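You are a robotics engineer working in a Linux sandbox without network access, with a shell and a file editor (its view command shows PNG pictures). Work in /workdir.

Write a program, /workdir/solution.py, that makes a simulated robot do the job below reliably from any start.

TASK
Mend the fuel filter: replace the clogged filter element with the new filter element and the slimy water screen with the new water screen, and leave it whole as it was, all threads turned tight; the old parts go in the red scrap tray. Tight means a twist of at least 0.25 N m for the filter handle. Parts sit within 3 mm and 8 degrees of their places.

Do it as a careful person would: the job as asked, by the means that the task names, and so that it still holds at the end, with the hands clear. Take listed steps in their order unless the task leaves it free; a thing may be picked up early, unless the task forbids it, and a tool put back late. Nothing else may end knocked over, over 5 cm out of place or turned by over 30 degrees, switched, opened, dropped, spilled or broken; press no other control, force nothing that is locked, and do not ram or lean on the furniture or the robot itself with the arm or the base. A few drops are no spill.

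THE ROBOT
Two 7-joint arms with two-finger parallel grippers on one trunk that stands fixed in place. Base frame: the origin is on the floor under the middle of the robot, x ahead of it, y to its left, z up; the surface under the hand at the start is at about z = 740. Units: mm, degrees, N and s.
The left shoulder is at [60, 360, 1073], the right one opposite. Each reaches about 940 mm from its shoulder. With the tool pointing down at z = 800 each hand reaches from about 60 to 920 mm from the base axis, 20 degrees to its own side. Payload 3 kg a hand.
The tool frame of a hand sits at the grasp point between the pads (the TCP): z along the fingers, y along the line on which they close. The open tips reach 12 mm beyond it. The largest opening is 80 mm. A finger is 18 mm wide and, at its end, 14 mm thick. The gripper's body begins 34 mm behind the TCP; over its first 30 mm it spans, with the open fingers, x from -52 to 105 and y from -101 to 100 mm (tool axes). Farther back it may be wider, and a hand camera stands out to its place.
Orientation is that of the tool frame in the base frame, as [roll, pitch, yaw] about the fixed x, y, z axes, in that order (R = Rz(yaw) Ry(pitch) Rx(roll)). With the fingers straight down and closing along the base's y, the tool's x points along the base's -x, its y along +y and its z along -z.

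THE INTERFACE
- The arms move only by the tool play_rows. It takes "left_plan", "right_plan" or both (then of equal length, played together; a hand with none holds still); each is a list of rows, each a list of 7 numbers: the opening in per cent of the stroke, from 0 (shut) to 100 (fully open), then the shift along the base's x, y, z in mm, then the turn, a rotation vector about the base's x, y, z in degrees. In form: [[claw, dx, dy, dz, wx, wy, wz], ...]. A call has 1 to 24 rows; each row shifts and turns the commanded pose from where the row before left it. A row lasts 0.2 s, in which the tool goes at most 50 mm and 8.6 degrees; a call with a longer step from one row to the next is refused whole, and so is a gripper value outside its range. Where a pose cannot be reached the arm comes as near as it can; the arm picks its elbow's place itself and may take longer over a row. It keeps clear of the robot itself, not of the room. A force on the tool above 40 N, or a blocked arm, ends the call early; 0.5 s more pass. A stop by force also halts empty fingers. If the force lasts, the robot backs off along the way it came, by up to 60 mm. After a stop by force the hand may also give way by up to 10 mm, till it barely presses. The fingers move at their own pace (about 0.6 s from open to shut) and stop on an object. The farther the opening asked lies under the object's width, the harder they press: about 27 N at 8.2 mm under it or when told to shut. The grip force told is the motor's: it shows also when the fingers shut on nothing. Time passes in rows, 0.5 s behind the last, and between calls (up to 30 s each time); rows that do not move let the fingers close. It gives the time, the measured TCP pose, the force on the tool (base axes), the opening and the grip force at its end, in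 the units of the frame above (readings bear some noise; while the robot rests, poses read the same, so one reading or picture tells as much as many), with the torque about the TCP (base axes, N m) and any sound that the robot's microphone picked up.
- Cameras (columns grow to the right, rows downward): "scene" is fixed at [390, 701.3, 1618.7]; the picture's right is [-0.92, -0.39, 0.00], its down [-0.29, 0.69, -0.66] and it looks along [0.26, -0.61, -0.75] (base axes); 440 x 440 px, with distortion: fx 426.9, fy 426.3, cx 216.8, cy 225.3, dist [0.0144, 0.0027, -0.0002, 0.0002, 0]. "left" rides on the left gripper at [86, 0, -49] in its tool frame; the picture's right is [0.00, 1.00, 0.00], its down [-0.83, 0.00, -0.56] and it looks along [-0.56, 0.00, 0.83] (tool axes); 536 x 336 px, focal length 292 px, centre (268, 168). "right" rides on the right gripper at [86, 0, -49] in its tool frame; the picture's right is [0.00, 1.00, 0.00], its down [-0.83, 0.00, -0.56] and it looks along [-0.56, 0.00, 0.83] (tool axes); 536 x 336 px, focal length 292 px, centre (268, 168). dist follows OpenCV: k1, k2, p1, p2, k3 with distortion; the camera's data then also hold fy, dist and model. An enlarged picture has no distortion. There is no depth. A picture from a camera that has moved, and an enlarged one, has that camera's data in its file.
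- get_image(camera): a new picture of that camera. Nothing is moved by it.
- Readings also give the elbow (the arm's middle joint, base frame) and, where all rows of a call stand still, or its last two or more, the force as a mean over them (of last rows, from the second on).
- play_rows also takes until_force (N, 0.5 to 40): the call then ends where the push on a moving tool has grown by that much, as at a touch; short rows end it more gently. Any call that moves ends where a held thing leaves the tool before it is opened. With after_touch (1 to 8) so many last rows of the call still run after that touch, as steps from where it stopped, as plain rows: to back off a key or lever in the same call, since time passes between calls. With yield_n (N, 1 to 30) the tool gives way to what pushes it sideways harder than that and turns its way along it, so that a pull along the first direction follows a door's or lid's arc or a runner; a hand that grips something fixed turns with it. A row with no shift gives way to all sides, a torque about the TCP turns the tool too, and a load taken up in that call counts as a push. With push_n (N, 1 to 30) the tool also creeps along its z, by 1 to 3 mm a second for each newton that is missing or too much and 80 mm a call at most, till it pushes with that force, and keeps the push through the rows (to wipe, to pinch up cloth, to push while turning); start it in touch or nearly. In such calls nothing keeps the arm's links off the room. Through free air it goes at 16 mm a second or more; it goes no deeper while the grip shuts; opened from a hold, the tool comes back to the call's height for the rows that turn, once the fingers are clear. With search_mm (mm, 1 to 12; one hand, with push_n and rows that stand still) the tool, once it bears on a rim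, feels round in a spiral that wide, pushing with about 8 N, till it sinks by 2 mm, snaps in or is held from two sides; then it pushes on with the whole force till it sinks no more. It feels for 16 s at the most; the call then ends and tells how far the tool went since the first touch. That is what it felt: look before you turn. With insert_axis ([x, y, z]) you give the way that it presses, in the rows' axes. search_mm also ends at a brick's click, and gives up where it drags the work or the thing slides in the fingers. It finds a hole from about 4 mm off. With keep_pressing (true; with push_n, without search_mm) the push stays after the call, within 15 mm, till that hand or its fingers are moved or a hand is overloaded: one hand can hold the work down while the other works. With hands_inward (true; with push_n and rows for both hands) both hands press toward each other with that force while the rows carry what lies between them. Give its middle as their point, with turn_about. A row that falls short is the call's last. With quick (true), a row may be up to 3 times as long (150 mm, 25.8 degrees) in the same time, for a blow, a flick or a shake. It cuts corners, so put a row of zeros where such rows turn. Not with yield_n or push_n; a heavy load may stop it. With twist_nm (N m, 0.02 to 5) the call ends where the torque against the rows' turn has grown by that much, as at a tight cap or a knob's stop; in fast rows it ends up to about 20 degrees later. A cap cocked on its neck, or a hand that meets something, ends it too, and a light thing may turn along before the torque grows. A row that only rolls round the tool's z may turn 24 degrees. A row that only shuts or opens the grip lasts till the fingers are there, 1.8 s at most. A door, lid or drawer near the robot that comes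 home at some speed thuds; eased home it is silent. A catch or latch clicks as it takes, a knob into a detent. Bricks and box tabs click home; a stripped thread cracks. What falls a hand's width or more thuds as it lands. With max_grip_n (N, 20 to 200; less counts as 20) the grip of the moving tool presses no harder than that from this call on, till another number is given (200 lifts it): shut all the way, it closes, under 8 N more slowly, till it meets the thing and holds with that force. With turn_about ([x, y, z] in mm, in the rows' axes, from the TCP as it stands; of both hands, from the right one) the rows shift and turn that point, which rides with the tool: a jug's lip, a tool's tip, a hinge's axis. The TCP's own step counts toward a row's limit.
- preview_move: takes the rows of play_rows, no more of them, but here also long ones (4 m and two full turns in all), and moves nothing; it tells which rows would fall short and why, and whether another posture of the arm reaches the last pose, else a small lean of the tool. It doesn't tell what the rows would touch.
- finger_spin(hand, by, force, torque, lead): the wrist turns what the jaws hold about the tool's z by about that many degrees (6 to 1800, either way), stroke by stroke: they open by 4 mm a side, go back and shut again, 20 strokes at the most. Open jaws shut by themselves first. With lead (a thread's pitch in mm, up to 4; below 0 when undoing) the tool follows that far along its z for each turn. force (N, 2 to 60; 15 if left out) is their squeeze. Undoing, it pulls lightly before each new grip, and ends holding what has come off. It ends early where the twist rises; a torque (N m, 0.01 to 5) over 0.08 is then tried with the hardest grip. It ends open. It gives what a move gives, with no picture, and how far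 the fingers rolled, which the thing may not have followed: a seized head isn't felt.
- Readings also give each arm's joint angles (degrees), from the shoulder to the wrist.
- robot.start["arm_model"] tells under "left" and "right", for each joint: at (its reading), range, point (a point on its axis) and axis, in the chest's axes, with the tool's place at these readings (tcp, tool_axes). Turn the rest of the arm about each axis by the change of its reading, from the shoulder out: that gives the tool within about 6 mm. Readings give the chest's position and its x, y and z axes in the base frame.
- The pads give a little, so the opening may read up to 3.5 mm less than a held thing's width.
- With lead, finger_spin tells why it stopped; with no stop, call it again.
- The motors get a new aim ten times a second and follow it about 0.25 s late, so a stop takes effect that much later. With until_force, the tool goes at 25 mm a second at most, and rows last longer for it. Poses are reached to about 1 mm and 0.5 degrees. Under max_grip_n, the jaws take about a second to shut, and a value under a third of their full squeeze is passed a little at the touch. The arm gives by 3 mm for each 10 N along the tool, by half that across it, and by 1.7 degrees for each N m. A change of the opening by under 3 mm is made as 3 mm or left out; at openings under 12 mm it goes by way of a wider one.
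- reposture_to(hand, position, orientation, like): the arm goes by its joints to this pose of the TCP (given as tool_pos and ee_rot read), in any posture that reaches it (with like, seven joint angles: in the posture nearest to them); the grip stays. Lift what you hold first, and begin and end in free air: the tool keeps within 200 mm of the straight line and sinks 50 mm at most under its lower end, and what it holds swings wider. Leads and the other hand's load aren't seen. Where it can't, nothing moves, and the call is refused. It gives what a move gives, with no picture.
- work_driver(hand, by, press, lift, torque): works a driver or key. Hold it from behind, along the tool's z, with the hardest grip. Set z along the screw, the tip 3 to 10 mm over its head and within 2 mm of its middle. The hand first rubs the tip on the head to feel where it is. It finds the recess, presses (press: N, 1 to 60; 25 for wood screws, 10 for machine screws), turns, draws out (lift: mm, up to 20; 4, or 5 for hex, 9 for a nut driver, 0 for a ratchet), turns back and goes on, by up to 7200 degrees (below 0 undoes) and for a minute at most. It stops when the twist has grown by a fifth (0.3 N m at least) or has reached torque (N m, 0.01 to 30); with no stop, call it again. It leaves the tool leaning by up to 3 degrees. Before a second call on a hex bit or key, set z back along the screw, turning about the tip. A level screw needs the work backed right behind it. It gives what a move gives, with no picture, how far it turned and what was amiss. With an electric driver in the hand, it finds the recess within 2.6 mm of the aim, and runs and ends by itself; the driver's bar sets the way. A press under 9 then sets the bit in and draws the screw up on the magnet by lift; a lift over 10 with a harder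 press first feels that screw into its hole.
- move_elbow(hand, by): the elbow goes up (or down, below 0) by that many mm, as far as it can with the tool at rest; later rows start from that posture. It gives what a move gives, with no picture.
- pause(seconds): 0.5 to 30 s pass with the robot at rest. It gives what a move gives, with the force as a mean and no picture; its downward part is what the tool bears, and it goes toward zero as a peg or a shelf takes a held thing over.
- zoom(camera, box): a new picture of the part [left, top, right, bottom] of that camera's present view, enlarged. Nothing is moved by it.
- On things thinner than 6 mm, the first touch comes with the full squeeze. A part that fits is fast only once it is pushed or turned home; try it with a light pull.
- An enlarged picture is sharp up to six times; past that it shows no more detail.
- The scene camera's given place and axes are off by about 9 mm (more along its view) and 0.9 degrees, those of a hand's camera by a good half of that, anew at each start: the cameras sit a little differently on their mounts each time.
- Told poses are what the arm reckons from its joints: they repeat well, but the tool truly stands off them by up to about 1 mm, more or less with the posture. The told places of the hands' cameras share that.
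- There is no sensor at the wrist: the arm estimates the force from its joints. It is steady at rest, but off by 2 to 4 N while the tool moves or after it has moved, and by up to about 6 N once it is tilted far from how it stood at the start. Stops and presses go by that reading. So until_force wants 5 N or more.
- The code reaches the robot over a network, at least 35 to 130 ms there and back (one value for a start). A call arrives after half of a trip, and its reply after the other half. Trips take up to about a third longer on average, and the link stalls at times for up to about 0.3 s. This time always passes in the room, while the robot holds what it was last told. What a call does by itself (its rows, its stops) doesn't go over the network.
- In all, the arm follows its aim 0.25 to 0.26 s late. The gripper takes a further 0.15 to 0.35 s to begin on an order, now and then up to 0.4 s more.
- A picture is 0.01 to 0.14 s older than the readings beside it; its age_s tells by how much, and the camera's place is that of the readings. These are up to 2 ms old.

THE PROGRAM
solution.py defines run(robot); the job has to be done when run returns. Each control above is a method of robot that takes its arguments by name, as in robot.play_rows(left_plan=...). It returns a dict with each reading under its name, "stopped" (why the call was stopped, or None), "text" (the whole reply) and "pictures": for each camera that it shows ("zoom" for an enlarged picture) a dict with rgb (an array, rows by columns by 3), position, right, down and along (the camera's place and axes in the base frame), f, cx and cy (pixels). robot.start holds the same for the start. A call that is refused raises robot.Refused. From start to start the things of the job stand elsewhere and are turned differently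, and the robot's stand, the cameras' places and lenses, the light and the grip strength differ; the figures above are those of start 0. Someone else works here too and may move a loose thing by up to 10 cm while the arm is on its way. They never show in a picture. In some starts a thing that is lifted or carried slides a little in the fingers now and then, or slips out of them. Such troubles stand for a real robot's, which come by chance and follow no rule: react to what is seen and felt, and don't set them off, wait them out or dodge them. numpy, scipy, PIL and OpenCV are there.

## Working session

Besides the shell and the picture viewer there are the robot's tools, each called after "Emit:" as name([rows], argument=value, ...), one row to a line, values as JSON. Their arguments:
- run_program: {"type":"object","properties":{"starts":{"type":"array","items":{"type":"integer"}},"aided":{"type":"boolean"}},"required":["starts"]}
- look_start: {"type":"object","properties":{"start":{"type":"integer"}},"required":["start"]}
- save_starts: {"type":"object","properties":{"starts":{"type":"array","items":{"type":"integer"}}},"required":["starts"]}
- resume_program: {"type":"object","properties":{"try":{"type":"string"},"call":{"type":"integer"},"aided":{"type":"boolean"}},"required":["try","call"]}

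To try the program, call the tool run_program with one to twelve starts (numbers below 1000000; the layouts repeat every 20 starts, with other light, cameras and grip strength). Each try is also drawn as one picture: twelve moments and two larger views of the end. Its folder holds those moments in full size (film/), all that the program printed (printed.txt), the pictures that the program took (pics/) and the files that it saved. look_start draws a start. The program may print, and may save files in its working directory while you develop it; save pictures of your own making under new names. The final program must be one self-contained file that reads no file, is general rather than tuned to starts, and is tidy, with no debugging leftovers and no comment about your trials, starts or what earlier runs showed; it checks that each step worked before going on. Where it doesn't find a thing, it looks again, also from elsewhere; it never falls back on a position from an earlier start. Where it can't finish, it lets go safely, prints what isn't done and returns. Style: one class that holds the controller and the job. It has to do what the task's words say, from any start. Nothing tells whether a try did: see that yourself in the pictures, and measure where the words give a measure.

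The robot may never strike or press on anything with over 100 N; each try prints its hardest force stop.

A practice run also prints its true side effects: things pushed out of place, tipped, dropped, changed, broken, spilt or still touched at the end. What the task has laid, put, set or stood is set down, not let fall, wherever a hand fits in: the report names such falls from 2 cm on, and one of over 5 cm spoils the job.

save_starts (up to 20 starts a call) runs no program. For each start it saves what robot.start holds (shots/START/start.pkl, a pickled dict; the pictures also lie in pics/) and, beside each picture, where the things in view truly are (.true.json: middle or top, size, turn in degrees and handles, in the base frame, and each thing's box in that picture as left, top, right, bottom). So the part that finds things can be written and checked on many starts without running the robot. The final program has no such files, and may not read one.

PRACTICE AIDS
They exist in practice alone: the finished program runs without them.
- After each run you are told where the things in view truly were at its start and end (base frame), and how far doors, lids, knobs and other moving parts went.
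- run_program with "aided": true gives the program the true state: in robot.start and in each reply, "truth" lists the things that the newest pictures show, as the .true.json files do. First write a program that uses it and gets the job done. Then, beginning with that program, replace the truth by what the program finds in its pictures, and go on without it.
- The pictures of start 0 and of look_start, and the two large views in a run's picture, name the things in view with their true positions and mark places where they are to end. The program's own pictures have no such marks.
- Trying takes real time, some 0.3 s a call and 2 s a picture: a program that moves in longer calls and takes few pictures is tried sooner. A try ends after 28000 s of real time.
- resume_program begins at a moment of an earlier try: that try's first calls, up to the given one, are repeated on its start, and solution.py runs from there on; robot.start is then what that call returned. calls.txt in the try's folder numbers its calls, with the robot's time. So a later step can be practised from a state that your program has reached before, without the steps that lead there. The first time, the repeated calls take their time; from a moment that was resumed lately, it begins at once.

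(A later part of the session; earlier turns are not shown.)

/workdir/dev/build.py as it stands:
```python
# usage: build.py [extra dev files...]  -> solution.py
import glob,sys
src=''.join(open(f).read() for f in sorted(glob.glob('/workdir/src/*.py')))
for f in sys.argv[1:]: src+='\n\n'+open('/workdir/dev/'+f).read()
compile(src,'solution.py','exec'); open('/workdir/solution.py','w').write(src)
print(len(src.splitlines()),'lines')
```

```bash
cd /workdir && ls runs/036_start103 | head -8; grep -n -B12 -A12 "40\b.*N\|above 40\|force on" runs/036_start103/log.txt | cut -c1-260 | head -80; echo ------; grep -n -B12 -A14 MISHAP runs/036_start104/log.txt | cut -c1-260; grep -l BUG runs/036*/log.txt
```

```text
calls.txt
film
film.png
log.txt
pics
printed.txt
solution.py
v001.pkl
1-  rec v10 filter handle n=8 s=0.85 at [639.5  60.5 913.9] err [-0.5  0.5 -0.8  0. ]
2-filter [639.7  60.4 740.2] err [-0.3  0.3  0.2  0. ] scores [ 68.  14.  12.  13. 132. 194.  77.  91.  85.] {'left': array([ 5.4,  4.7, -2.8,  0.6, -0.4,  0.2]), 'right': array([ 1.8,  2.5,  1.3,  0.3, -0.6, -0.3])}
3-  rec v12 leaflet n=2 s=1.06 at [918.9 299.1 873.7] err [-1.1 -1.9  0.9  0. ]
4-  rec v15 scrap tray n=1 s=1.35 at [510.7 290.2 757.5] err [-3.3 -0.8  0.5  0. ]
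5-  rec v17 new water screen n=2 s=1.09 at [676.4 192.6 752.1] err [-4.6 -0.4  0.1  0. ]
6-  rec v19 new filter element n=2 s=1.31 at [516.7  26.2 768.1] err [-2.3 -0.8  0.1  0. ]
7-[47] t=117 plan filter handle -> None cpu=0.2 ('left', 18, 0, 90, [66.0, -51.0, -42.0, 138.0, -31.0, 86.0, -50.0], [])
8-  rec v20 filter handle n=1 s=1.09 at [639.7  60.8 914. ] err [-0.3  0.8 -0.8  0.1]
9-  post shift [-0.6  0.5]
10:   [54] t=129 left z=[640.3, 61.3, 919.9] F=[0.3, -0.6, 0.4] Tz=-0.05 w=21.6 {'until_force': 8} stopped in row 3 (left hand): the force on the tool changed by as much 
11:   [55] t=130 left z=[640.3, 61.3, 919.9] F=[1.3, -0.8, 0.6] Tz=-0.09 w=21.6 {'until_force': 8} stopped in row 2 (left hand): the force on the tool changed by as much 
12:   [61] t=138 left z=[640.4, 60.8, 920.1] F=[0.6, 0.9, -0.8] Tz=0.02 w=21.6 {} stopped in row 1 (left hand): the force on the tool passed its limit a 
13:   [63] t=142 left z=[640.4, 61.2, 922.0] F=[-0.2, -0.8, 0.6] Tz=-0.1 w=21.6 {'until_force': 8} stopped in row 3 (left hand): the force on the tool changed by as much 
14:   [64] t=143 left z=[640.4, 61.2, 922.0] F=[-1.0, -0.8, 0.2] Tz=-0.1 w=21.6 {'until_force': 8} stopped in row 3 (left hand): the force on the tool changed by as much 
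15:   [72] t=155 left z=[640.5, 61.2, 921.4] F=[1.7, 2.6, 0.9] Tz=0.0 w=21.6 {'until_force': 8} stopped in row 3 (left hand): the force on the tool changed by as much 
16:   [73] t=156 left z=[640.5, 61.2, 921.4] F=[1.9, 1.7, 1.1] Tz=-0.03 w=21.6 {'until_force': 8} stopped in row 2 (left hand): the force on the tool changed by as much 
17:   [79] t=166 left z=[640.5, 60.7, 922.4] F=[4.7, -1.4, -0.3] Tz=-0.1 w=21.6 {'until_force': 8} stopped in row 3 (left hand): the force on the tool changed by as much 
18:   [80] t=168 left z=[640.5, 60.7, 922.4] F=[5.4, -1.7, -0.7] Tz=-0.09 w=21.6 {'until_force': 8} stopped in row 3 (left hand): the force on the tool changed by as much 
19:   [86] t=178 left z=[640.2, 61.3, 923.1] F=[2.5, -0.3, -0.8] Tz=-0.05 w=21.6 {'until_force': 8} stopped in row 3 (left hand): the force on the tool changed by as much 
20:   [87] t=179 left z=[640.2, 61.3, 923.1] F=[2.5, 0.0, -1.5] Tz=0.01 w=21.6 {'until_force': 8} stopped in row 3 (left hand): the force on the tool changed by as much 
21:   [92] t=189 left z=[640.4, 61.3, 924.2] F=[3.4, 2.1, 0.7] Tz=0.0 w=21.6 {'until_force': 8} stopped in row 3 (left hand): the force on the tool changed by as much 
22:   [93] t=190 left z=[640.4, 61.3, 924.2] F=[3.4, 1.7, 0.1] Tz=-0.08 w=21.6 {'until_force': 8} stopped in row 3 (left hand): the force on the tool changed by as much 
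23:   [100] t=201 left z=[640.7, 61.2, 925.0] F=[3.2, 0.7, -0.2] Tz=-0.13 w=21.6 {'until_force': 8} stopped in row 3 (left hand): the force on the tool changed by as much 
24:   [101] t=202 left z=[640.7, 61.2, 925.0] F=[3.2, 0.5, -0.5] Tz=-0.16 w=21.6 {'until_force': 8} stopped in row 3 (left hand): the force on the tool changed by as much 
25:   [109] t=214 left z=[640.5, 61.1, 925.3] F=[0.3, 0.2, 0.0] Tz=-0.04 w=21.6 {'until_force': 8} stopped in row 3 (left hand): the force on the tool changed by as much 
26:   [110] t=215 left z=[640.5, 61.1, 925.3] F=[0.6, 0.2, -0.3] Tz=-0.05 w=21.6 {'until_force': 8} stopped in row 2 (left hand): the force on the tool changed by as much 
27:   [122] t=237 left z=[439.8, 99.6, 759.1] F=[0.8, -0.6, -0.8] Tz=0.03 w=21.6 {'until_force': 7} stopped in row 20 (left hand): the force on the tool changed by as muc 
28-  release filter handle [439.8  99.6 759.1] [0.8, -0.6, -0.8]
29-  rec v21 filter handle n=1 s=0.29 at [438.   98.5 753.8] err [-1.   0.5  0.   0. ]
30-  rec v24 filter handle n=1 s=1.12 at [436.3  97.2 753.8] err [-2.7 -0.8  0.   0. ]
31-[133] t=254 plan filter cover -> table cpu=1.0 ('right', 117.5, 0, 150, [-14.0, -37.0, 19.0, 140.0, 11.0, 76.0, 28.0], array([ 770. , -170. ,  857.5]))
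32-  rec v25 filter cover n=1 s=1.04 at [639.1  60.4 841.3] err [-0.9  0.4  0.7  0.1]
33-  post shift [-0.4 -0.1]
34-  pinch filter cover 31.3 41.5 [-1.2, -0.5, 0.0]
35:   [146] t=275 right z=[770.0, -169.9, 856.9] F=[-1.0, -1.5, 0.0] Tz=-0.08 w=31.3 {'until_force': 7} stopped in row 21 (right hand): the force on the tool changed by as mu 
36-  release filter cover [ 770.  -169.9  856.9] [-1.0, -1.5, 0.0]
37-  rec v26 filter cover n=1 s=1.08 at [ 770.6 -170.2  799.2] err [-0.4 -0.2  0.5  0. ]
38-[156] t=287 plan spring plate -> table cpu=0.9 ('left', 20, 0, 105, [-14.0, -38.0, 19.0, 140.0, 12.0, 76.0, -76.0], array([690., 330., 760.]))
39-  rec v29 spring plate n=1 s=1.05 at [639.6  60.5 869.2] err [-0.4  0.5 -1.6  0. ]
40-  post shift [-0.7  0.4]
41-  pinch spring plate 24.8 44.0 [-0.5, 0.6, 0.1]
42:   [169] t=308 left z=[689.7, 330.2, 759.7] F=[1.6, -1.5, 0.9] Tz=0.31 w=24.8 {'until_force': 7} stopped in row 22 (left hand): the force on the tool changed by as muc 
43-  release spring plate [689.7 330.2 759.7] [1.6, -1.5, 0.9]
44-  rec v30 spring plate n=1 s=1.06 at [688.7 329.8 748.8] err [-1.3  0.8 -0.   0. ]
45-[179] t=322 plan clogged filter element -> scrap tray cpu=1.3 ('left', 46, 50, -60, [-38.0, -45.0, 39.0, 138.0, 77.0, 70.0, 94.0], array([522.9, 237.6, 790. ]))
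46-  rec v33 clogged filter element n=1 s=0.88 at [639.3  60.7 830.8] err [-0.7  0.7 -3.2  0.2]
47-  post shift [-0.2  0.2]
48-  pinch clogged filter element 55.1 43.9 [-0.1, 2.2, 4.4]
49-  rec v35 scrap tray n=2 s=0.24 at [512.9 292.5 757.5] err [-1.1  1.5  0.5  0. ]
50-  rec v35 scrap tray n=2 s=0.33 at [513.5 290.2 757.5] err [-0.5 -0.8  0.5  0. ]
51-  tray same True held err [-0.2 -0.  -0.3  0.2]
52:   [194] t=344 left z=[523.6, 237.1, 789.9] F=[0.5, 0.4, 1.5] Tz=-0.05 w=55.1 {'until_force': 7} stopped in row 21 (left hand): the force on the tool changed by as muc 
53-  release clogged filter element [523.6 237.1 789.9] [0.5, 0.4, 1.5]
54-  rec v36 clogged filter element n=1 s=0.92 at [521.9 237.4 772. ] err [-1.1  0.4 -0.   0. ]
55-  rec v39 spring plate n=1 s=1.17 at [685.7 327.5 748.8] err [-4.3 -1.5 -0.   0. ]
56-[205] t=356 plan slimy water screen -> scrap tray cpu=0.3 ('left', 21, 25, -120, [7.0, -34.0, -1.0, 135.0, 64.0, 107.0, 71.0], array([504.7, 316.5, 765. ]))
57-  rec v40 slimy water screen n=1 s=1.19 at [639.4  60.7 791.4] err [-0.6  0.7 -2.6  0.1]
58-  post shift [-0.4  0.4]
59-  pinch slimy water screen 52.4 41.8 [2.9, 1.9, 2.8]
60-  rec v42 scrap tray n=2 s=0.38 at [511.1 290.  757.5] err [-2.9 -1.   0.5  0. ]
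61-  rec v42 scrap tray n=2 s=0.37 at [511.1 290.  757.5] err [-2.9 -1.   0.5  0. ]
62-  tray same True held err [-0.9 -2.  -0.6 -0.9]
63:   [222] t=381 left z=[505.0, 316.6, 764.9] F=[-1.7, 0.6, 0.9] Tz=0.09 w=52.4 {'until_force': 7} stopped in row 20 (left hand): the force on the tool changed by as muc 
64-  release slimy water screen [505.  316.6 764.9] [-1.7, 0.6, 0.9]
65-  rec v43 slimy water screen n=1 s=1.17 at [504.9 318.7 755.9] err [-1.1  1.7 -0.1  0. ]
66-[232] t=392 plan new water screen -> post cpu=0.2 ('left', 21, 50, -114, [6.0, -35.0, 2.0, 137.0, 49.0, 94.0, 71.0], array([639.7,  60.3, 803.2]))
67-  rec v46 new water screen n=1 s=1.28 at [679.8 194.1 752. ] err [-1.2  1.1  0.   0. ]
68-  pinch new water screen 52.9 43.1 [-0.5, 2.3, 1.5]
69-  post shift [-0.4  0. ] held err [-0.1  1.3  0.8  0.3]
70:   [252] t=427 left z=[640.7, 62.0, 803.3] F=[-2.1, 4.3, 2.7] Tz=0.46 w=52.7 {'until_force': 7} stopped in row 14 (left hand): the force on the tool changed by as muc 
71-  release new water screen [640.7  62.  803.3] [-2.1, 4.3, 2.7]
72-  rec v48 new water screen n=1 s=1.16 at [639.   60.7 793. ] err [-1.   1.7 -1.   0.2]
73-[262] t=439 plan new filter element -> post cpu=0.3 ('left', 46, 50, -64, [-18.0, -37.0, 26.0, 139.0, 68.0, 62.0, 95.0], array([639.7,  60.3, 852.2]))
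74-  rec v51 new filter element n=1 s=1.23 at [518.5  27.8 768.1] err [-0.5  0.8  0.1  0. ]
75-  pinch new filter element 54.5 44.0 [-2.6, 2.7, 3.9]
76-  post shift [-0.1  0.9] held err [ 0.1  1.1 -0.5  0.5]
77:   [281] t=468 left z=[640.4, 60.9, 851.2] F=[-2.5, 2.5, 3.9] Tz=0.19 w=54.5 {'until_force': 7} stopped in row 3 (left hand): the force on the tool changed by as much 
78-  release new filter element [640.4  60.9 851.2] [-2.5, 2.5, 3.9]
79-  rec v53 new filter element n=1 s=0.96 at [639.   60.3 832.3] err [-1.   1.3 -1.7  0.4]
80-[291] t=479 plan spring plate -> post cpu=0.2 ('left', 20, 0, 135, [-35.0, -44.0, 34.0, 139.0, 24.0, 81.0, -58.0], array([639.7,  60.3, 882.2]))
------
71-  release new water screen [640.1 -39.  803.8] [-0.3, -0.3, 0.1]
72-  rec v47 new water screen n=1 s=1.14 at [639.4 -38.8 794.7] err [-0.6  0.2  0.7  0.5]
73-[268] t=461 plan new filter element -> post cpu=0.3 ('left', 46, 50, -86, [-2.0, -35.0, 12.0, 139.0, 59.0, 74.0, 85.0], array([641.2, -38.8, 852.1]))
74-  rec v50 new filter element n=1 s=1.25 at [ 517.2 -146.4  768. ] err [2.2 1.6 0.  0. ]
75-  pinch new filter element 54.7 31.1 [0.8, -0.6, 0.4]
76-  post shift [ 0.6 -0.2] held err [0.7 1.5 0.6 0.3]
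77-   [289] t=493 left z=[641.5, -38.7, 853.1] F=[0.4, -0.5, 0.8] Tz=-0.02 w=54.7 {'until_force': 7} stopped in row 2 (left hand): the force on the tool changed by as much 
78-  release new filter element [641.5 -38.7 853.1] [0.4, -0.5, 0.8]
79-  rec v52 new filter element n=1 s=0.99 at [642.9 -37.9 834.8] err [1.9 2.1 0.8 0.1]
80-[299] t=508 plan spring plate -> post cpu=0.4 ('right', 20, 0, -105, [136.0, 49.0, -140.0, 138.0, 29.0, 84.0, -94.0], array([641.2, -38.8, 882.1]))
81-  rec v55 spring plate n=1 s=1.29 at [ 470.2 -390.1  748.8] err [ 1.2  0.9 -0.   0. ]
82-  pinch spring plate 46.8 0.0 [0.4, 1.2, 0.7]
83:MISHAP RuntimeError: the fingers missed the spring plate [305]
84-  rec v58 spring plate n=1 s=1.12 at [ 371.7 -364.5  748.8] err [-1.3 -0.5 -0.   0. ]
85-  rec v60 spring plate n=2 s=0.18 at [737.7 134.4 748.8] err [364.7 498.4   0.    0. ]
86-  rec v61 spring plate n=1 s=0.44 at [ 869.  -354.9  755.1] err [496.1   9.    6.  116. ]
87-  rec v62 spring plate n=1 s=0.59 at [831.3 515.2 755.1] err [458.4 879.4   6.  116. ]
88-  rec v63 spring plate n=1 s=0.99 at [838.1 524.  758.8] err [465.1 887.8   9.7 106. ]
89-  rec v66 spring plate n=1 s=0.69 at [731.2 304.3 755.1] err [358.  668.4   6.  116. ]
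90-  rec v67 spring plate n=1 s=0.24 at [741.8 302.3 762.7] err [369.  666.3  13.8  68.5]
91-  rec v68 spring plate n=1 s=0.23 at [746.6 120.3 748.8] err [373.6 484.3  -0.4 180. ]
92-  rec v69 spring plate n=1 s=0.24 at [753.2 125.1 758. ] err [380.3 489.3   9.  104.6]
93-  rec v70 spring plate n=1 s=0.48 at [715.6 240.2 755.1] err [342.4 604.3   6.  116. ]
94-  rec v71 spring plate n=1 s=0.23 at [720.7 239.8 762.3] err [347.8 603.7  13.4  68.5]
95-  rec v72 spring plate n=1 s=0.25 at [ 656.5 -646.3  755.1] err [ 283.5 -282.1    6.   116. ]
96-  rec v75 spring plate n=1 s=0.10 at [738.  143.  748.8] err [365. 507.   0.   0.]
97-  rec v76 spring plate n=1 s=0.54 at [780.8 438.2 755.1] err [407.6 802.2   6.  116. ]
```

```bash
cd /workdir && cat runs/036_start103/log.txt | cut -c1-230
```

```text
  rec v10 filter handle n=8 s=0.85 at [639.5  60.5 913.9] err [-0.5  0.5 -0.8  0. ]
filter [639.7  60.4 740.2] err [-0.3  0.3  0.2  0. ] scores [ 68.  14.  12.  13. 132. 194.  77.  91.  85.] {'left': array([ 5.4,  4.7, -2.8,  0.6, -0.4,  0.2]), 'right': array([ 1.8,  2.5,  1.3,  0.3, -0.6, -0.3])}
  rec v12 leaflet n=2 s=1.06 at [918.9 299.1 873.7] err [-1.1 -1.9  0.9  0. ]
  rec v15 scrap tray n=1 s=1.35 at [510.7 290.2 757.5] err [-3.3 -0.8  0.5  0. ]
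  rec v17 new water screen n=2 s=1.09 at [676.4 192.6 752.1] err [-4.6 -0.4  0.1  0. ]
  rec v19 new filter element n=2 s=1.31 at [516.7  26.2 768.1] err [-2.3 -0.8  0.1  0. ]
[47] t=117 plan filter handle -> None cpu=0.2 ('left', 18, 0, 90, [66.0, -51.0, -42.0, 138.0, -31.0, 86.0, -50.0], [])
  rec v20 filter handle n=1 s=1.09 at [639.7  60.8 914. ] err [-0.3  0.8 -0.8  0.1]
  post shift [-0.6  0.5]
   [54] t=129 left z=[640.3, 61.3, 919.9] F=[0.3, -0.6, 0.4] Tz=-0.05 w=21.6 {'until_force': 8} stopped in row 3 (left hand): the force on the tool changed by as much 
   [55] t=130 left z=[640.3, 61.3, 919.9] F=[1.3, -0.8, 0.6] Tz=-0.09 w=21.6 {'until_force': 8} stopped in row 2 (left hand): the force on the tool changed by as much 
   [61] t=138 left z=[640.4, 60.8, 920.1] F=[0.6, 0.9, -0.8] Tz=0.02 w=21.6 {} stopped in row 1 (left hand): the force on the tool passed its limit a 
   [63] t=142 left z=[640.4, 61.2, 922.0] F=[-0.2, -0.8, 0.6] Tz=-0.1 w=21.6 {'until_force': 8} stopped in row 3 (left hand): the force on the tool changed by as much 
   [64] t=143 left z=[640.4, 61.2, 922.0] F=[-1.0, -0.8, 0.2] Tz=-0.1 w=21.6 {'until_force': 8} stopped in row 3 (left hand): the force on the tool changed by as much 
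   [72] t=155 left z=[640.5, 61.2, 921.4] F=[1.7, 2.6, 0.9] Tz=0.0 w=21.6 {'until_force': 8} stopped in row 3 (left hand): the force on the tool changed by as much 
   [73] t=156 left z=[640.5, 61.2, 921.4] F=[1.9, 1.7, 1.1] Tz=-0.03 w=21.6 {'until_force': 8} stopped in row 2 (left hand): the force on the tool changed by as much 
   [79] t=166 left z=[640.5, 60.7, 922.4] F=[4.7, -1.4, -0.3] Tz=-0.1 w=21.6 {'until_force': 8} stopped in row 3 (left hand): the force on the tool changed by as much 
   [80] t=168 left z=[640.5, 60.7, 922.4] F=[5.4, -1.7, -0.7] Tz=-0.09 w=21.6 {'until_force': 8} stopped in row 3 (left hand): the force on the tool changed by as much 
   [86] t=178 left z=[640.2, 61.3, 923.1] F=[2.5, -0.3, -0.8] Tz=-0.05 w=21.6 {'until_force': 8} stopped in row 3 (left hand): the force on the tool changed by as much 
   [87] t=179 left z=[640.2, 61.3, 923.1] F=[2.5, 0.0, -1.5] Tz=0.01 w=21.6 {'until_force': 8} stopped in row 3 (left hand): the force on the tool changed by as much 
   [92] t=189 left z=[640.4, 61.3, 924.2] F=[3.4, 2.1, 0.7] Tz=0.0 w=21.6 {'until_force': 8} stopped in row 3 (left hand): the force on the tool changed by as much 
   [93] t=190 left z=[640.4, 61.3, 924.2] F=[3.4, 1.7, 0.1] Tz=-0.08 w=21.6 {'until_force': 8} stopped in row 3 (left hand): the force on the tool changed by as much 
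   [100] t=201 left z=[640.7, 61.2, 925.0] F=[3.2, 0.7, -0.2] Tz=-0.13 w=21.6 {'until_force': 8} stopped in row 3 (left hand): the force on the tool changed by as much 
   [101] t=202 left z=[640.7, 61.2, 925.0] F=[3.2, 0.5, -0.5] Tz=-0.16 w=21.6 {'until_force': 8} stopped in row 3 (left hand): the force on the tool changed by as much 
   [109] t=214 left z=[640.5, 61.1, 925.3] F=[0.3, 0.2, 0.0] Tz=-0.04 w=21.6 {'until_force': 8} stopped in row 3 (left hand): the force on the tool changed by as much 
   [110] t=215 left z=[640.5, 61.1, 925.3] F=[0.6, 0.2, -0.3] Tz=-0.05 w=21.6 {'until_force': 8} stopped in row 2 (left hand): the force on the tool changed by as much 
   [122] t=237 left z=[439.8, 99.6, 759.1] F=[0.8, -0.6, -0.8] Tz=0.03 w=21.6 {'until_force': 7} stopped in row 20 (left hand): the force on the tool changed by as muc 
  release filter handle [439.8  99.6 759.1] [0.8, -0.6, -0.8]
  rec v21 filter handle n=1 s=0.29 at [438.   98.5 753.8] err [-1.   0.5  0.   0. ]
  rec v24 filter handle n=1 s=1.12 at [436.3  97.2 753.8] err [-2.7 -0.8  0.   0. ]
[133] t=254 plan filter cover -> table cpu=1.0 ('right', 117.5, 0, 150, [-14.0, -37.0, 19.0, 140.0, 11.0, 76.0, 28.0], array([ 770. , -170. ,  857.5]))
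  rec v25 filter cover n=1 s=1.04 at [639.1  60.4 841.3] err [-0.9  0.4  0.7  0.1]
  post shift [-0.4 -0.1]
  pinch filter cover 31.3 41.5 [-1.2, -0.5, 0.0]
   [146] t=275 right z=[770.0, -169.9, 856.9] F=[-1.0, -1.5, 0.0] Tz=-0.08 w=31.3 {'until_force': 7} stopped in row 21 (right hand): the force on the tool changed by as mu 
  release filter cover [ 770.  -169.9  856.9] [-1.0, -1.5, 0.0]
  rec v26 filter cover n=1 s=1.08 at [ 770.6 -170.2  799.2] err [-0.4 -0.2  0.5  0. ]
[156] t=287 plan spring plate -> table cpu=0.9 ('left', 20, 0, 105, [-14.0, -38.0, 19.0, 140.0, 12.0, 76.0, -76.0], array([690., 330., 760.]))
  rec v29 spring plate n=1 s=1.05 at [639.6  60.5 869.2] err [-0.4  0.5 -1.6  0. ]
  post shift [-0.7  0.4]
  pinch spring plate 24.8 44.0 [-0.5, 0.6, 0.1]
   [169] t=308 left z=[689.7, 330.2, 759.7] F=[1.6, -1.5, 0.9] Tz=0.31 w=24.8 {'until_force': 7} stopped in row 22 (left hand): the force on the tool changed by as muc 
  release spring plate [689.7 330.2 759.7] [1.6, -1.5, 0.9]
  rec v30 spring plate n=1 s=1.06 at [688.7 329.8 748.8] err [-1.3  0.8 -0.   0. ]
[179] t=322 plan clogged filter element -> scrap tray cpu=1.3 ('left', 46, 50, -60, [-38.0, -45.0, 39.0, 138.0, 77.0, 70.0, 94.0], array([522.9, 237.6, 790. ]))
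  rec v33 clogged filter element n=1 s=0.88 at [639.3  60.7 830.8] err [-0.7  0.7 -3.2  0.2]
  post shift [-0.2  0.2]
  pinch clogged filter element 55.1 43.9 [-0.1, 2.2, 4.4]
  rec v35 scrap tray n=2 s=0.24 at [512.9 292.5 757.5] err [-1.1  1.5  0.5  0. ]
  rec v35 scrap tray n=2 s=0.33 at [513.5 290.2 757.5] err [-0.5 -0.8  0.5  0. ]
  tray same True held err [-0.2 -0.  -0.3  0.2]
   [194] t=344 left z=[523.6, 237.1, 789.9] F=[0.5, 0.4, 1.5] Tz=-0.05 w=55.1 {'until_force': 7} stopped in row 21 (left hand): the force on the tool changed by as muc 
  release clogged filter element [523.6 237.1 789.9] [0.5, 0.4, 1.5]
  rec v36 clogged filter element n=1 s=0.92 at [521.9 237.4 772. ] err [-1.1  0.4 -0.   0. ]
  rec v39 spring plate n=1 s=1.17 at [685.7 327.5 748.8] err [-4.3 -1.5 -0.   0. ]
[205] t=356 plan slimy water screen -> scrap tray cpu=0.3 ('left', 21, 25, -120, [7.0, -34.0, -1.0, 135.0, 64.0, 107.0, 71.0], array([504.7, 316.5, 765. ]))
  rec v40 slimy water screen n=1 s=1.19 at [639.4  60.7 791.4] err [-0.6  0.7 -2.6  0.1]
  post shift [-0.4  0.4]
  pinch slimy water screen 52.4 41.8 [2.9, 1.9, 2.8]
  rec v42 scrap tray n=2 s=0.38 at [511.1 290.  757.5] err [-2.9 -1.   0.5  0. ]
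  rec v42 scrap tray n=2 s=0.37 at [511.1 290.  757.5] err [-2.9 -1.   0.5  0. ]
  tray same True held err [-0.9 -2.  -0.6 -0.9]
   [222] t=381 left z=[505.0, 316.6, 764.9] F=[-1.7, 0.6, 0.9] Tz=0.09 w=52.4 {'until_force': 7} stopped in row 20 (left hand): the force on the tool changed by as muc 
  release slimy water screen [505.  316.6 764.9] [-1.7, 0.6, 0.9]
  rec v43 slimy water screen n=1 s=1.17 at [504.9 318.7 755.9] err [-1.1  1.7 -0.1  0. ]
[232] t=392 plan new water screen -> post cpu=0.2 ('left', 21, 50, -114, [6.0, -35.0, 2.0, 137.0, 49.0, 94.0, 71.0], array([639.7,  60.3, 803.2]))
  rec v46 new water screen n=1 s=1.28 at [679.8 194.1 752. ] err [-1.2  1.1  0.   0. ]
  pinch new water screen 52.9 43.1 [-0.5, 2.3, 1.5]
  post shift [-0.4  0. ] held err [-0.1  1.3  0.8  0.3]
   [252] t=427 left z=[640.7, 62.0, 803.3] F=[-2.1, 4.3, 2.7] Tz=0.46 w=52.7 {'until_force': 7} stopped in row 14 (left hand): the force on the tool changed by as muc 
  release new water screen [640.7  62.  803.3] [-2.1, 4.3, 2.7]
  rec v48 new water screen n=1 s=1.16 at [639.   60.7 793. ] err [-1.   1.7 -1.   0.2]
[262] t=439 plan new filter element -> post cpu=0.3 ('left', 46, 50, -64, [-18.0, -37.0, 26.0, 139.0, 68.0, 62.0, 95.0], array([639.7,  60.3, 852.2]))
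  rec v51 new filter element n=1 s=1.23 at [518.5  27.8 768.1] err [-0.5  0.8  0.1  0. ]
  pinch new filter element 54.5 44.0 [-2.6, 2.7, 3.9]
  post shift [-0.1  0.9] held err [ 0.1  1.1 -0.5  0.5]
   [281] t=468 left z=[640.4, 60.9, 851.2] F=[-2.5, 2.5, 3.9] Tz=0.19 w=54.5 {'until_force': 7} stopped in row 3 (left hand): the force on the tool changed by as much 
  release new filter element [640.4  60.9 851.2] [-2.5, 2.5, 3.9]
  rec v53 new filter element n=1 s=0.96 at [639.   60.3 832.3] err [-1.   1.3 -1.7  0.4]
[291] t=479 plan spring plate -> post cpu=0.2 ('left', 20, 0, 135, [-35.0, -44.0, 34.0, 139.0, 24.0, 81.0, -58.0], array([639.7,  60.3, 882.2]))
  rec v56 spring plate n=1 s=1.07 at [688.4 330.5 748.8] err [-1.6  1.5 -0.   0. ]
  pinch spring plate 24.6 40.1 [0.6, 0.1, -1.3]
  post shift [-0.9  0.3] held err [-0.7  1.9  1.  -0.9]
   [309] t=503 left z=[639.1, 61.2, 882.4] F=[-1.0, 1.7, 1.3] Tz=0.15 w=24.6 {'until_force': 7} stopped in row 4 (left hand): the force on the tool changed by as much 
  release spring plate [639.1  61.2 882.4] [-1.0, 1.7, 1.3]
  rec v58 spring plate n=1 s=0.99 at [640.   60.3 869. ] err [ 0.   1.3 -1.8  0.1]
[319] t=514 plan filter cover -> post cpu=0.4 ('right', 117.5, 0, -135, [-29.0, -42.0, 30.0, 139.0, 20.0, 79.0, -54.0], array([639.7,  60.3, 899.7]))
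  rec v61 filter cover n=1 s=1.10 at [ 769.8 -170.9  799.2] err [-1.2 -0.9  0.5  0. ]
  pinch filter cover 31.3 41.0 [0.4, -2.4, 1.5]
  post shift [-0.6 -1.2] held err [-1.3 -0.3  0.3 -0.6]
   [336] t=544 right z=[638.9, 59.5, 899.5] F=[-0.5, -1.3, -0.1] Tz=-0.05 w=31.3 {'until_force': 7} stopped in row 12 (right hand): the force on the tool changed by as mu 
  release filter cover [638.9  59.5 899.5] [-0.5, -1.3, -0.1]
  rec v63 filter cover n=1 s=1.17 at [639.   59.3 842.1] err [-1.  -0.7  1.5  0.3]
[346] t=556 plan filter handle -> post cpu=0.2 ('left', 18, 0, -115, [45.0, -41.0, -28.0, 139.0, -18.0, 78.0, 92.0], array([639.6,  60.3, 919.2]))
  rec v66 filter handle n=1 s=1.11 at [437.8  98.4 753.8] err [-1.2  0.4  0.   0. ]
  post shift [-0.6  0.6] held err [-0.6 -0.3 -1.3  0.1]
   [363] t=576 left z=[639.1, 60.4, 929.7] F=[-0.8, -0.1, -1.4] Tz=-0.11 w=21.6 {'until_force': 7} stopped in row 9 (left hand): the force on the tool changed by as much 
   [364] t=582 left z=[639.6, 60.0, 924.3] F=[-2.0, -0.7, 1.8] Tz=-0.11 w=21.6 {'push_n': 10, 'search_mm': 7, 'insert_axis': [0, 0, -1]} stopped in row 3 (left hand): it sank and bears again, or is held from 
  release filter handle [639.6  60.  924.3] [-2.0, -0.7, 1.8]
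  rec v68 filter handle n=1 s=1.07 at [638.9  60.7 921.4] err [-1.1  0.7  0.6  0.2]
[374] t=593 plan filter handle -> None cpu=0.1 ('left', 18, 0, -119, [31.0, -37.0, -18.0, 140.0, -11.0, 76.0, 81.0], [])
  rec v71 filter handle n=1 s=1.08 at [638.7  60.6 920.8] err [-1.3  0.6  0.   0.2]
  post shift [-0.9  0.2]
   [433] t=694 left z=[638.4, 60.8, 919.5] F=[0.2, 1.5, 0.6] Tz=-0.13 w=21.6 {'twist_nm': 0.5} stopped in row 4 (left hand): the torque grew by the amount asked; the 
  rec v72 filter handle n=1 s=1.09 at [639.4  60.8 913.4] err [-0.6  0.8 -1.3  0.1]
end t 704.3 cpu 82.78091448 calls 444 pics 74
```

```bash
cd /workdir && sed -n 95,140p runs/036_start104/log.txt | cut -c1-200; echo; grep -A14 MISHAP runs/036_start109/log.txt | cut -c1-200
```

```text
  rec v72 spring plate n=1 s=0.25 at [ 656.5 -646.3  755.1] err [ 283.5 -282.1    6.   116. ]
  rec v75 spring plate n=1 s=0.10 at [738.  143.  748.8] err [365. 507.   0.   0.]
  rec v76 spring plate n=1 s=0.54 at [780.8 438.2 755.1] err [407.6 802.2   6.  116. ]
  rec v77 spring plate n=1 s=1.16 at [788.8 424.6 761.4] err [416.  788.6  12.5  71.8]
  rec v78 spring plate n=1 s=0.25 at [753.3 117.8 748.8] err [380.3 481.8  -0.4 180. ]
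  rec v79 spring plate n=1 s=0.21 at [752.8 119.9 754.5] err [379.8 484.    5.7  15.6]
  rec v80 spring plate n=1 s=0.42 at [1019.3 -108.3  755.1] err [646.5 255.8   6.  116. ]
  rec v83 spring plate n=1 s=1.41 at [ 372.6 -365.2  748.8] err [-0.4 -1.2 -0.   0. ]
[349] t=572 plan spring plate -> post cpu=7.4 ('right', 20, -10, -90, [-49.0, -52.0, 42.0, 137.0, 41.0, 91.0, -112.0], array([641.2, -38.8, 882.1]))
  rec v86 spring plate n=1 s=1.12 at [ 374.  -363.6  748.8] err [ 1.   0.4 -0.   0. ]
  pinch spring plate 24.8 30.9 [-0.6, -0.5, 0.7]
  post shift [-0.7  0.1] held err [-1.2  0.6 -2.   0.1]
   [365] t=596 right z=[640.4, -39.2, 880.7] F=[-0.2, 1.2, 0.6] Tz=0.04 w=24.8 {'until_force': 7} stopped in row 4 (right hand): the force on the tool changed by as muc 
  release spring plate [640.4 -39.2 880.7] [-0.2, 1.2, 0.6]
  rec v88 spring plate n=1 s=1.03 at [640.8 -38.4 869.9] err [-0.2  1.6 -0.9  0.1]
[375] t=608 plan filter cover -> post cpu=0.3 ('right', 117.5, 0, 180, [-27.0, -41.0, 29.0, 139.0, 19.0, 79.0, -9.0], array([641.2, -38.7, 899.6]))
  rec v91 filter cover n=1 s=1.01 at [ 787.9 -241.   799.2] err [-0.1  1.   0.6  0. ]
  pinch filter cover 31.5 29.7 [1.1, 2.6, 1.0]
  post shift [-1.3 -0.8] held err [-0.6  0.8  0.8 -0.8]
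   [390] t=636 right z=[639.9, -39.3, 899.9] F=[0.6, 0.6, 1.0] Tz=0.16 w=31.5 {'until_force': 7} stopped in row 12 (right hand): the force on the tool changed by as mu 
  release filter cover [639.9 -39.3 899.9] [0.6, 0.6, 1.0]
  rec v93 filter cover n=1 s=1.02 at [639.6 -39.1 841.7] err [-0.4  0.9  1.   0.4]
[399] t=646 plan filter handle -> post cpu=0.2 ('right', 18, 0, -75, [68.0, -53.0, -43.0, 138.0, -33.0, 87.0, -64.0], array([641.2, -38.7, 919.1]))
  rec v96 filter handle n=1 s=1.20 at [449.2 -58.4 753.8] err [0.2 1.6 0.1 0. ]
  post shift [-0.4 -0.2] held err [-1.1  1.9  0.4  0.1]
   [416] t=665 right z=[639.8, -38.3, 931.2] F=[-1.3, 2.5, -1.5] Tz=0.18 w=21.7 {'until_force': 7} stopped in row 9 (right hand): the force on the tool changed by as muc 
   [417] t=682 right z=[639.0, -37.6, 925.1] F=[7.3, 16.0, 6.2] Tz=-0.02 w=21.7 {'push_n': 10, 'search_mm': 7, 'insert_axis': [0, 0, -1]}  
  release filter handle [639.1 -37.6 925.1] [3.9, 11.8, 4.3]
  rec v98 filter handle n=1 s=1.14 at [640.8 -39.7 922.4] err [0.8 0.3 1.7 0.2]
[428] t=694 plan filter handle -> None cpu=0.1 ('right', 18, 0, -76, [66.0, -51.0, -41.0, 138.0, -31.0, 85.0, -65.0], [])
  rec v101 filter handle n=1 s=1.10 at [640.8 -39.5 921.9] err [0.8 0.5 1.1 0.2]
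  post shift [-0.3 -0.7]
   [480] t=786 right z=[639.6, -39.0, 919.6] F=[-0.7, 1.9, 0.0] Tz=-0.08 w=21.7 {'twist_nm': 0.5} stopped in row 4 (right hand): the torque grew by the amount asked; th 
  rec v102 filter handle n=1 s=1.10 at [640.2 -38.9 914.6] err [ 0.2  1.1 -0.2  0.2]
end t 799.2 cpu 107.311698797 calls 490 pics 104

MISHAP RuntimeError: the filter cover is not in the fingers [143]
  rec v28 filter cover n=2 s=0.91 at [739.6 -90.6 841. ] err [-0.4 -0.6  0.3  0.2]
  rec v30 filter cover n=2 s=0.97 at [738.  -91.2 840.5] err [-2.  -1.2 -0.1  0.1]
  rec v31 filter cover n=1 s=0.18 at [923.2 483.4 775.8] err [183.1 573.7 -65.2  90. ]
  rec v32 filter cover n=1 s=0.16 at [914.5 499.5 809.8] err [174.6 589.7 -30.9  32.6]
  rec v33 filter cover n=1 s=0.18 at [853.7 471.8 775.8] err [113.8 561.5 -65.2  90. ]
  rec v34 filter cover n=1 s=0.16 at [858.2 466.  807.7] err [118.1 556.  -32.9  14.9]
  rec v35 filter cover n=1 s=0.18 at [925.4 482.1 775.8] err [185.4 571.8 -65.2  90. ]
  rec v36 filter cover n=1 s=0.16 at [945.6 480.7 784.7] err [205.6 571.  -56.4 103.3]
  rec v37 filter cover n=1 s=0.18 at [733.4 463.3 775.8] err [ -6.7 553.7 -65.2  90. ]
  rec v41 filter cover n=2 s=0.97 at [739.  -90.3 841.1] err [-1.  -0.3  0.5  0.3]
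  rec v43 filter cover n=2 s=0.95 at [738.1 -90.5 839.9] err [-1.9 -0.5 -0.7  0.9]
  rec v44 filter cover n=1 s=0.16 at [926.3 491.9 775.8] err [186.2 582.3 -65.2  90. ]
  rec v45 filter cover n=1 s=0.16 at [912.4 511.3 808.3] err [172.4 601.1 -32.4  38.1]
  rec v46 filter cover n=1 s=0.18 at [913.9 499.1 775.8] err [173.8 589.5 -65.2  90. ]
--
MISHAP RuntimeError: the filter handle is not in the fingers [406]
  rec v100 filter handle n=2 s=0.91 at [485.1 -85.6 753.8] err [-0.9 -1.6 -0.2 -0. ]
[413] t=698 plan filter handle -> post cpu=0.0 None
[415] t=706 plan filter handle -> table cpu=0.7 ('right', 1, -135, -5, [42.0, -34.0, -33.0, 140.0, -53.0, 33.0, -132.0], array([ 462.3, -250. ,  758.9]))
  rec v101 filter handle n=1 s=0.56 at [490.6 -84.9 759.5] err [ 4.6 -0.9  5.5 -1.8]
   [426] t=726 right z=[461.4, -250.0, 754.9] F=[-0.5, -1.7, 0.0] Tz=-0.04 w=21.1 {'until_force': 7} stopped in row 22 (right hand): the force on the tool changed by as mu 
  release filter handle [ 461.4 -250.   754.9] [-0.5, -1.7, 0.0]
  rec v102 filter handle n=1 s=0.79 at [ 450.5 -249.2  751.8] err [ 3.5 -0.2  0.8  1.3]
[434] t=737 plan filter handle -> post cpu=0.0 None
[436] t=740 plan filter handle -> table cpu=0.6 ('left', 22, 60, -178, [68.0, -51.0, -47.0, 140.0, -58.0, 59.0, 49.0], array([445.5, 170. , 763.2]))
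  rec v105 filter handle n=1 s=0.75 at [ 448.3 -248.5  750.3] err [ 1.3  0.5 -0.7  0.2]
  pinch filter handle 60.1 31.8 [0.0, 0.8, -0.2]
   [448] t=763 left z=[445.8, 169.3, 762.7] F=[0.4, -3.0, -2.3] Tz=-0.4 w=59.7 {'until_force': 7} stopped in row 21 (left hand): the force on the tool changed by as muc 
  release filter handle [445.8 169.3 762.7] [0.4, -3.0, -2.3]
  rec v106 filter handle n=1 s=0.64 at [441.1 168.5 753.8] err [ 1.1 -0.5  0.   0. ]
--
MISHAP RuntimeError: the filter handle has moved [459]
[466] t=792 plan filter handle -> post cpu=0.4 ('right', 18, 0, 101, [155.0, 40.0, -153.0, 140.0, 17.0, 78.0, 72.0], array([740.8, -90.1, 918.9]))
  rec v112 filter handle n=1 s=1.14 at [441.8 168.4 753.8] err [ 1.8 -0.6  0.   0. ]
  post shift [ 0.6 -0.3] held err [-0.  -0.2 -1.4  0.1]
  release filter handle [740.3 -90.9 923.8] [-0.2, -0.2, 1.3]
  rec v114 filter handle n=1 s=1.01 at [741.1 -89.5 921.1] err [1.1 0.5 0.4 0.1]
[492] t=829 plan filter handle -> None cpu=0.2 ('right', 18, 0, -75, [48.0, -42.0, -30.0, 139.0, -20.0, 79.0, -76.0], [])
  rec v117 filter handle n=1 s=1.14 at [741.1 -91.5 921.2] err [ 1.1 -1.5  0.4  0.3]
  post shift [ 0.4 -1.4]
   [551] t=934 right z=[740.3, -90.0, 919.9] F=[-0.1, 0.2, 0.1] Tz=0.21 w=21.4 {'twist_nm': 0.5} stopped in row 5 (right hand): the torque grew by the amount asked; th 
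  rec v118 filter handle n=1 s=1.11 at [740.1 -90.8 914.3] err [ 0.1 -0.8 -0.5  0.3]
end t 945.6 cpu 118.162981542 calls 563 pics 120
```

```bash
cd /workdir && python dev/build.py && python - <<'EOF'
import ast,re,collections
src=open('solution.py').read()
t=ast.parse(src)
names=collections.Counter(re.findall(r'[A-Za-z_]\w*',src))
for n in ast.walk(t):
    if isinstance(n,(ast.FunctionDef,ast.ClassDef)) and names[n.name]<2: print('unused def',n.name)
for n in t.body:
    if isinstance(n,ast.Assign):
        for x in ast.walk(n.targets[0]):
            if isinstance(x,ast.Name) and names[x.id]<2: print('unused const',x.id)
    if isinstance(n,(ast.Import,ast.ImportFrom)):
        for a in n.names:
            if names[a.asname or a.name]<2: print('unused import',a.name)
# unused locals / args
for f in ast.walk(t):
    if isinstance(f,ast.FunctionDef):
        st={x.id for x in ast.walk(f) if isinstance(x,ast.Name) and isinstance(x.ctx,ast.Store)}|{a.arg for a in f.args.args}
        ld={x.id for x in ast.walk(f) if isinstance(x,ast.Name) and isinstance(x.ctx,ast.Load)}
        u=st-ld-{'_','self'}
        if u: print(f.name,u)
attrs=collections.Counter(x.attr for x in ast.walk(t) if isinstance(x,ast.Attribute) and isinstance(x.ctx,ast.Load))
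for x in ast.walk(t):
    if isinstance(x,ast.Attribute) and isinstance(x.ctx,ast.Store) and not attrs[x.attr]: print('unused attr',x.attr)
    if isinstance(x,ast.Call) and getattr(x.func,'id','')=='Record':
        for k in x.keywords:
            if k.arg and not attrs[k.arg]: print('unused field',k.arg)
print(re.findall(r'\n\n\n\n+',src), 'truth' in src, 'open(' in src)
EOF
grep -n -B3 -A1 '^# -----' solution.py | head -60; grep -rl "Warning" runs/036*/printed.txt
```

```text
1638 lines
unused def run
unused def __init__
[] False False
15-from scipy.spatial.transform import Rotation
16-
17-
18:# ---------------------------------------------------------------------------------------------- poses
19-
--
105-    return chosen
106-
107-
108:# --------------------------------------------------------------------------------------------- solids
109-
--
217-    return points[seen], ways[seen], np.array(owners)[seen]
218-
219-
220:# --------------------------------------------------------------------------------------------- models
221-
--
358-    return results
359-
360-
361:# --------------------------------------------------------------------------------------------- vision
362-
--
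673-    return score, pose, mounts
674-
675-
676:# ----------------------------------------------------------------------------------------------- arms
677-
--
830-    return min(options, key=score_of)
831-
832-
833:# ------------------------------------------------------------------------------------------------ job
834-
```

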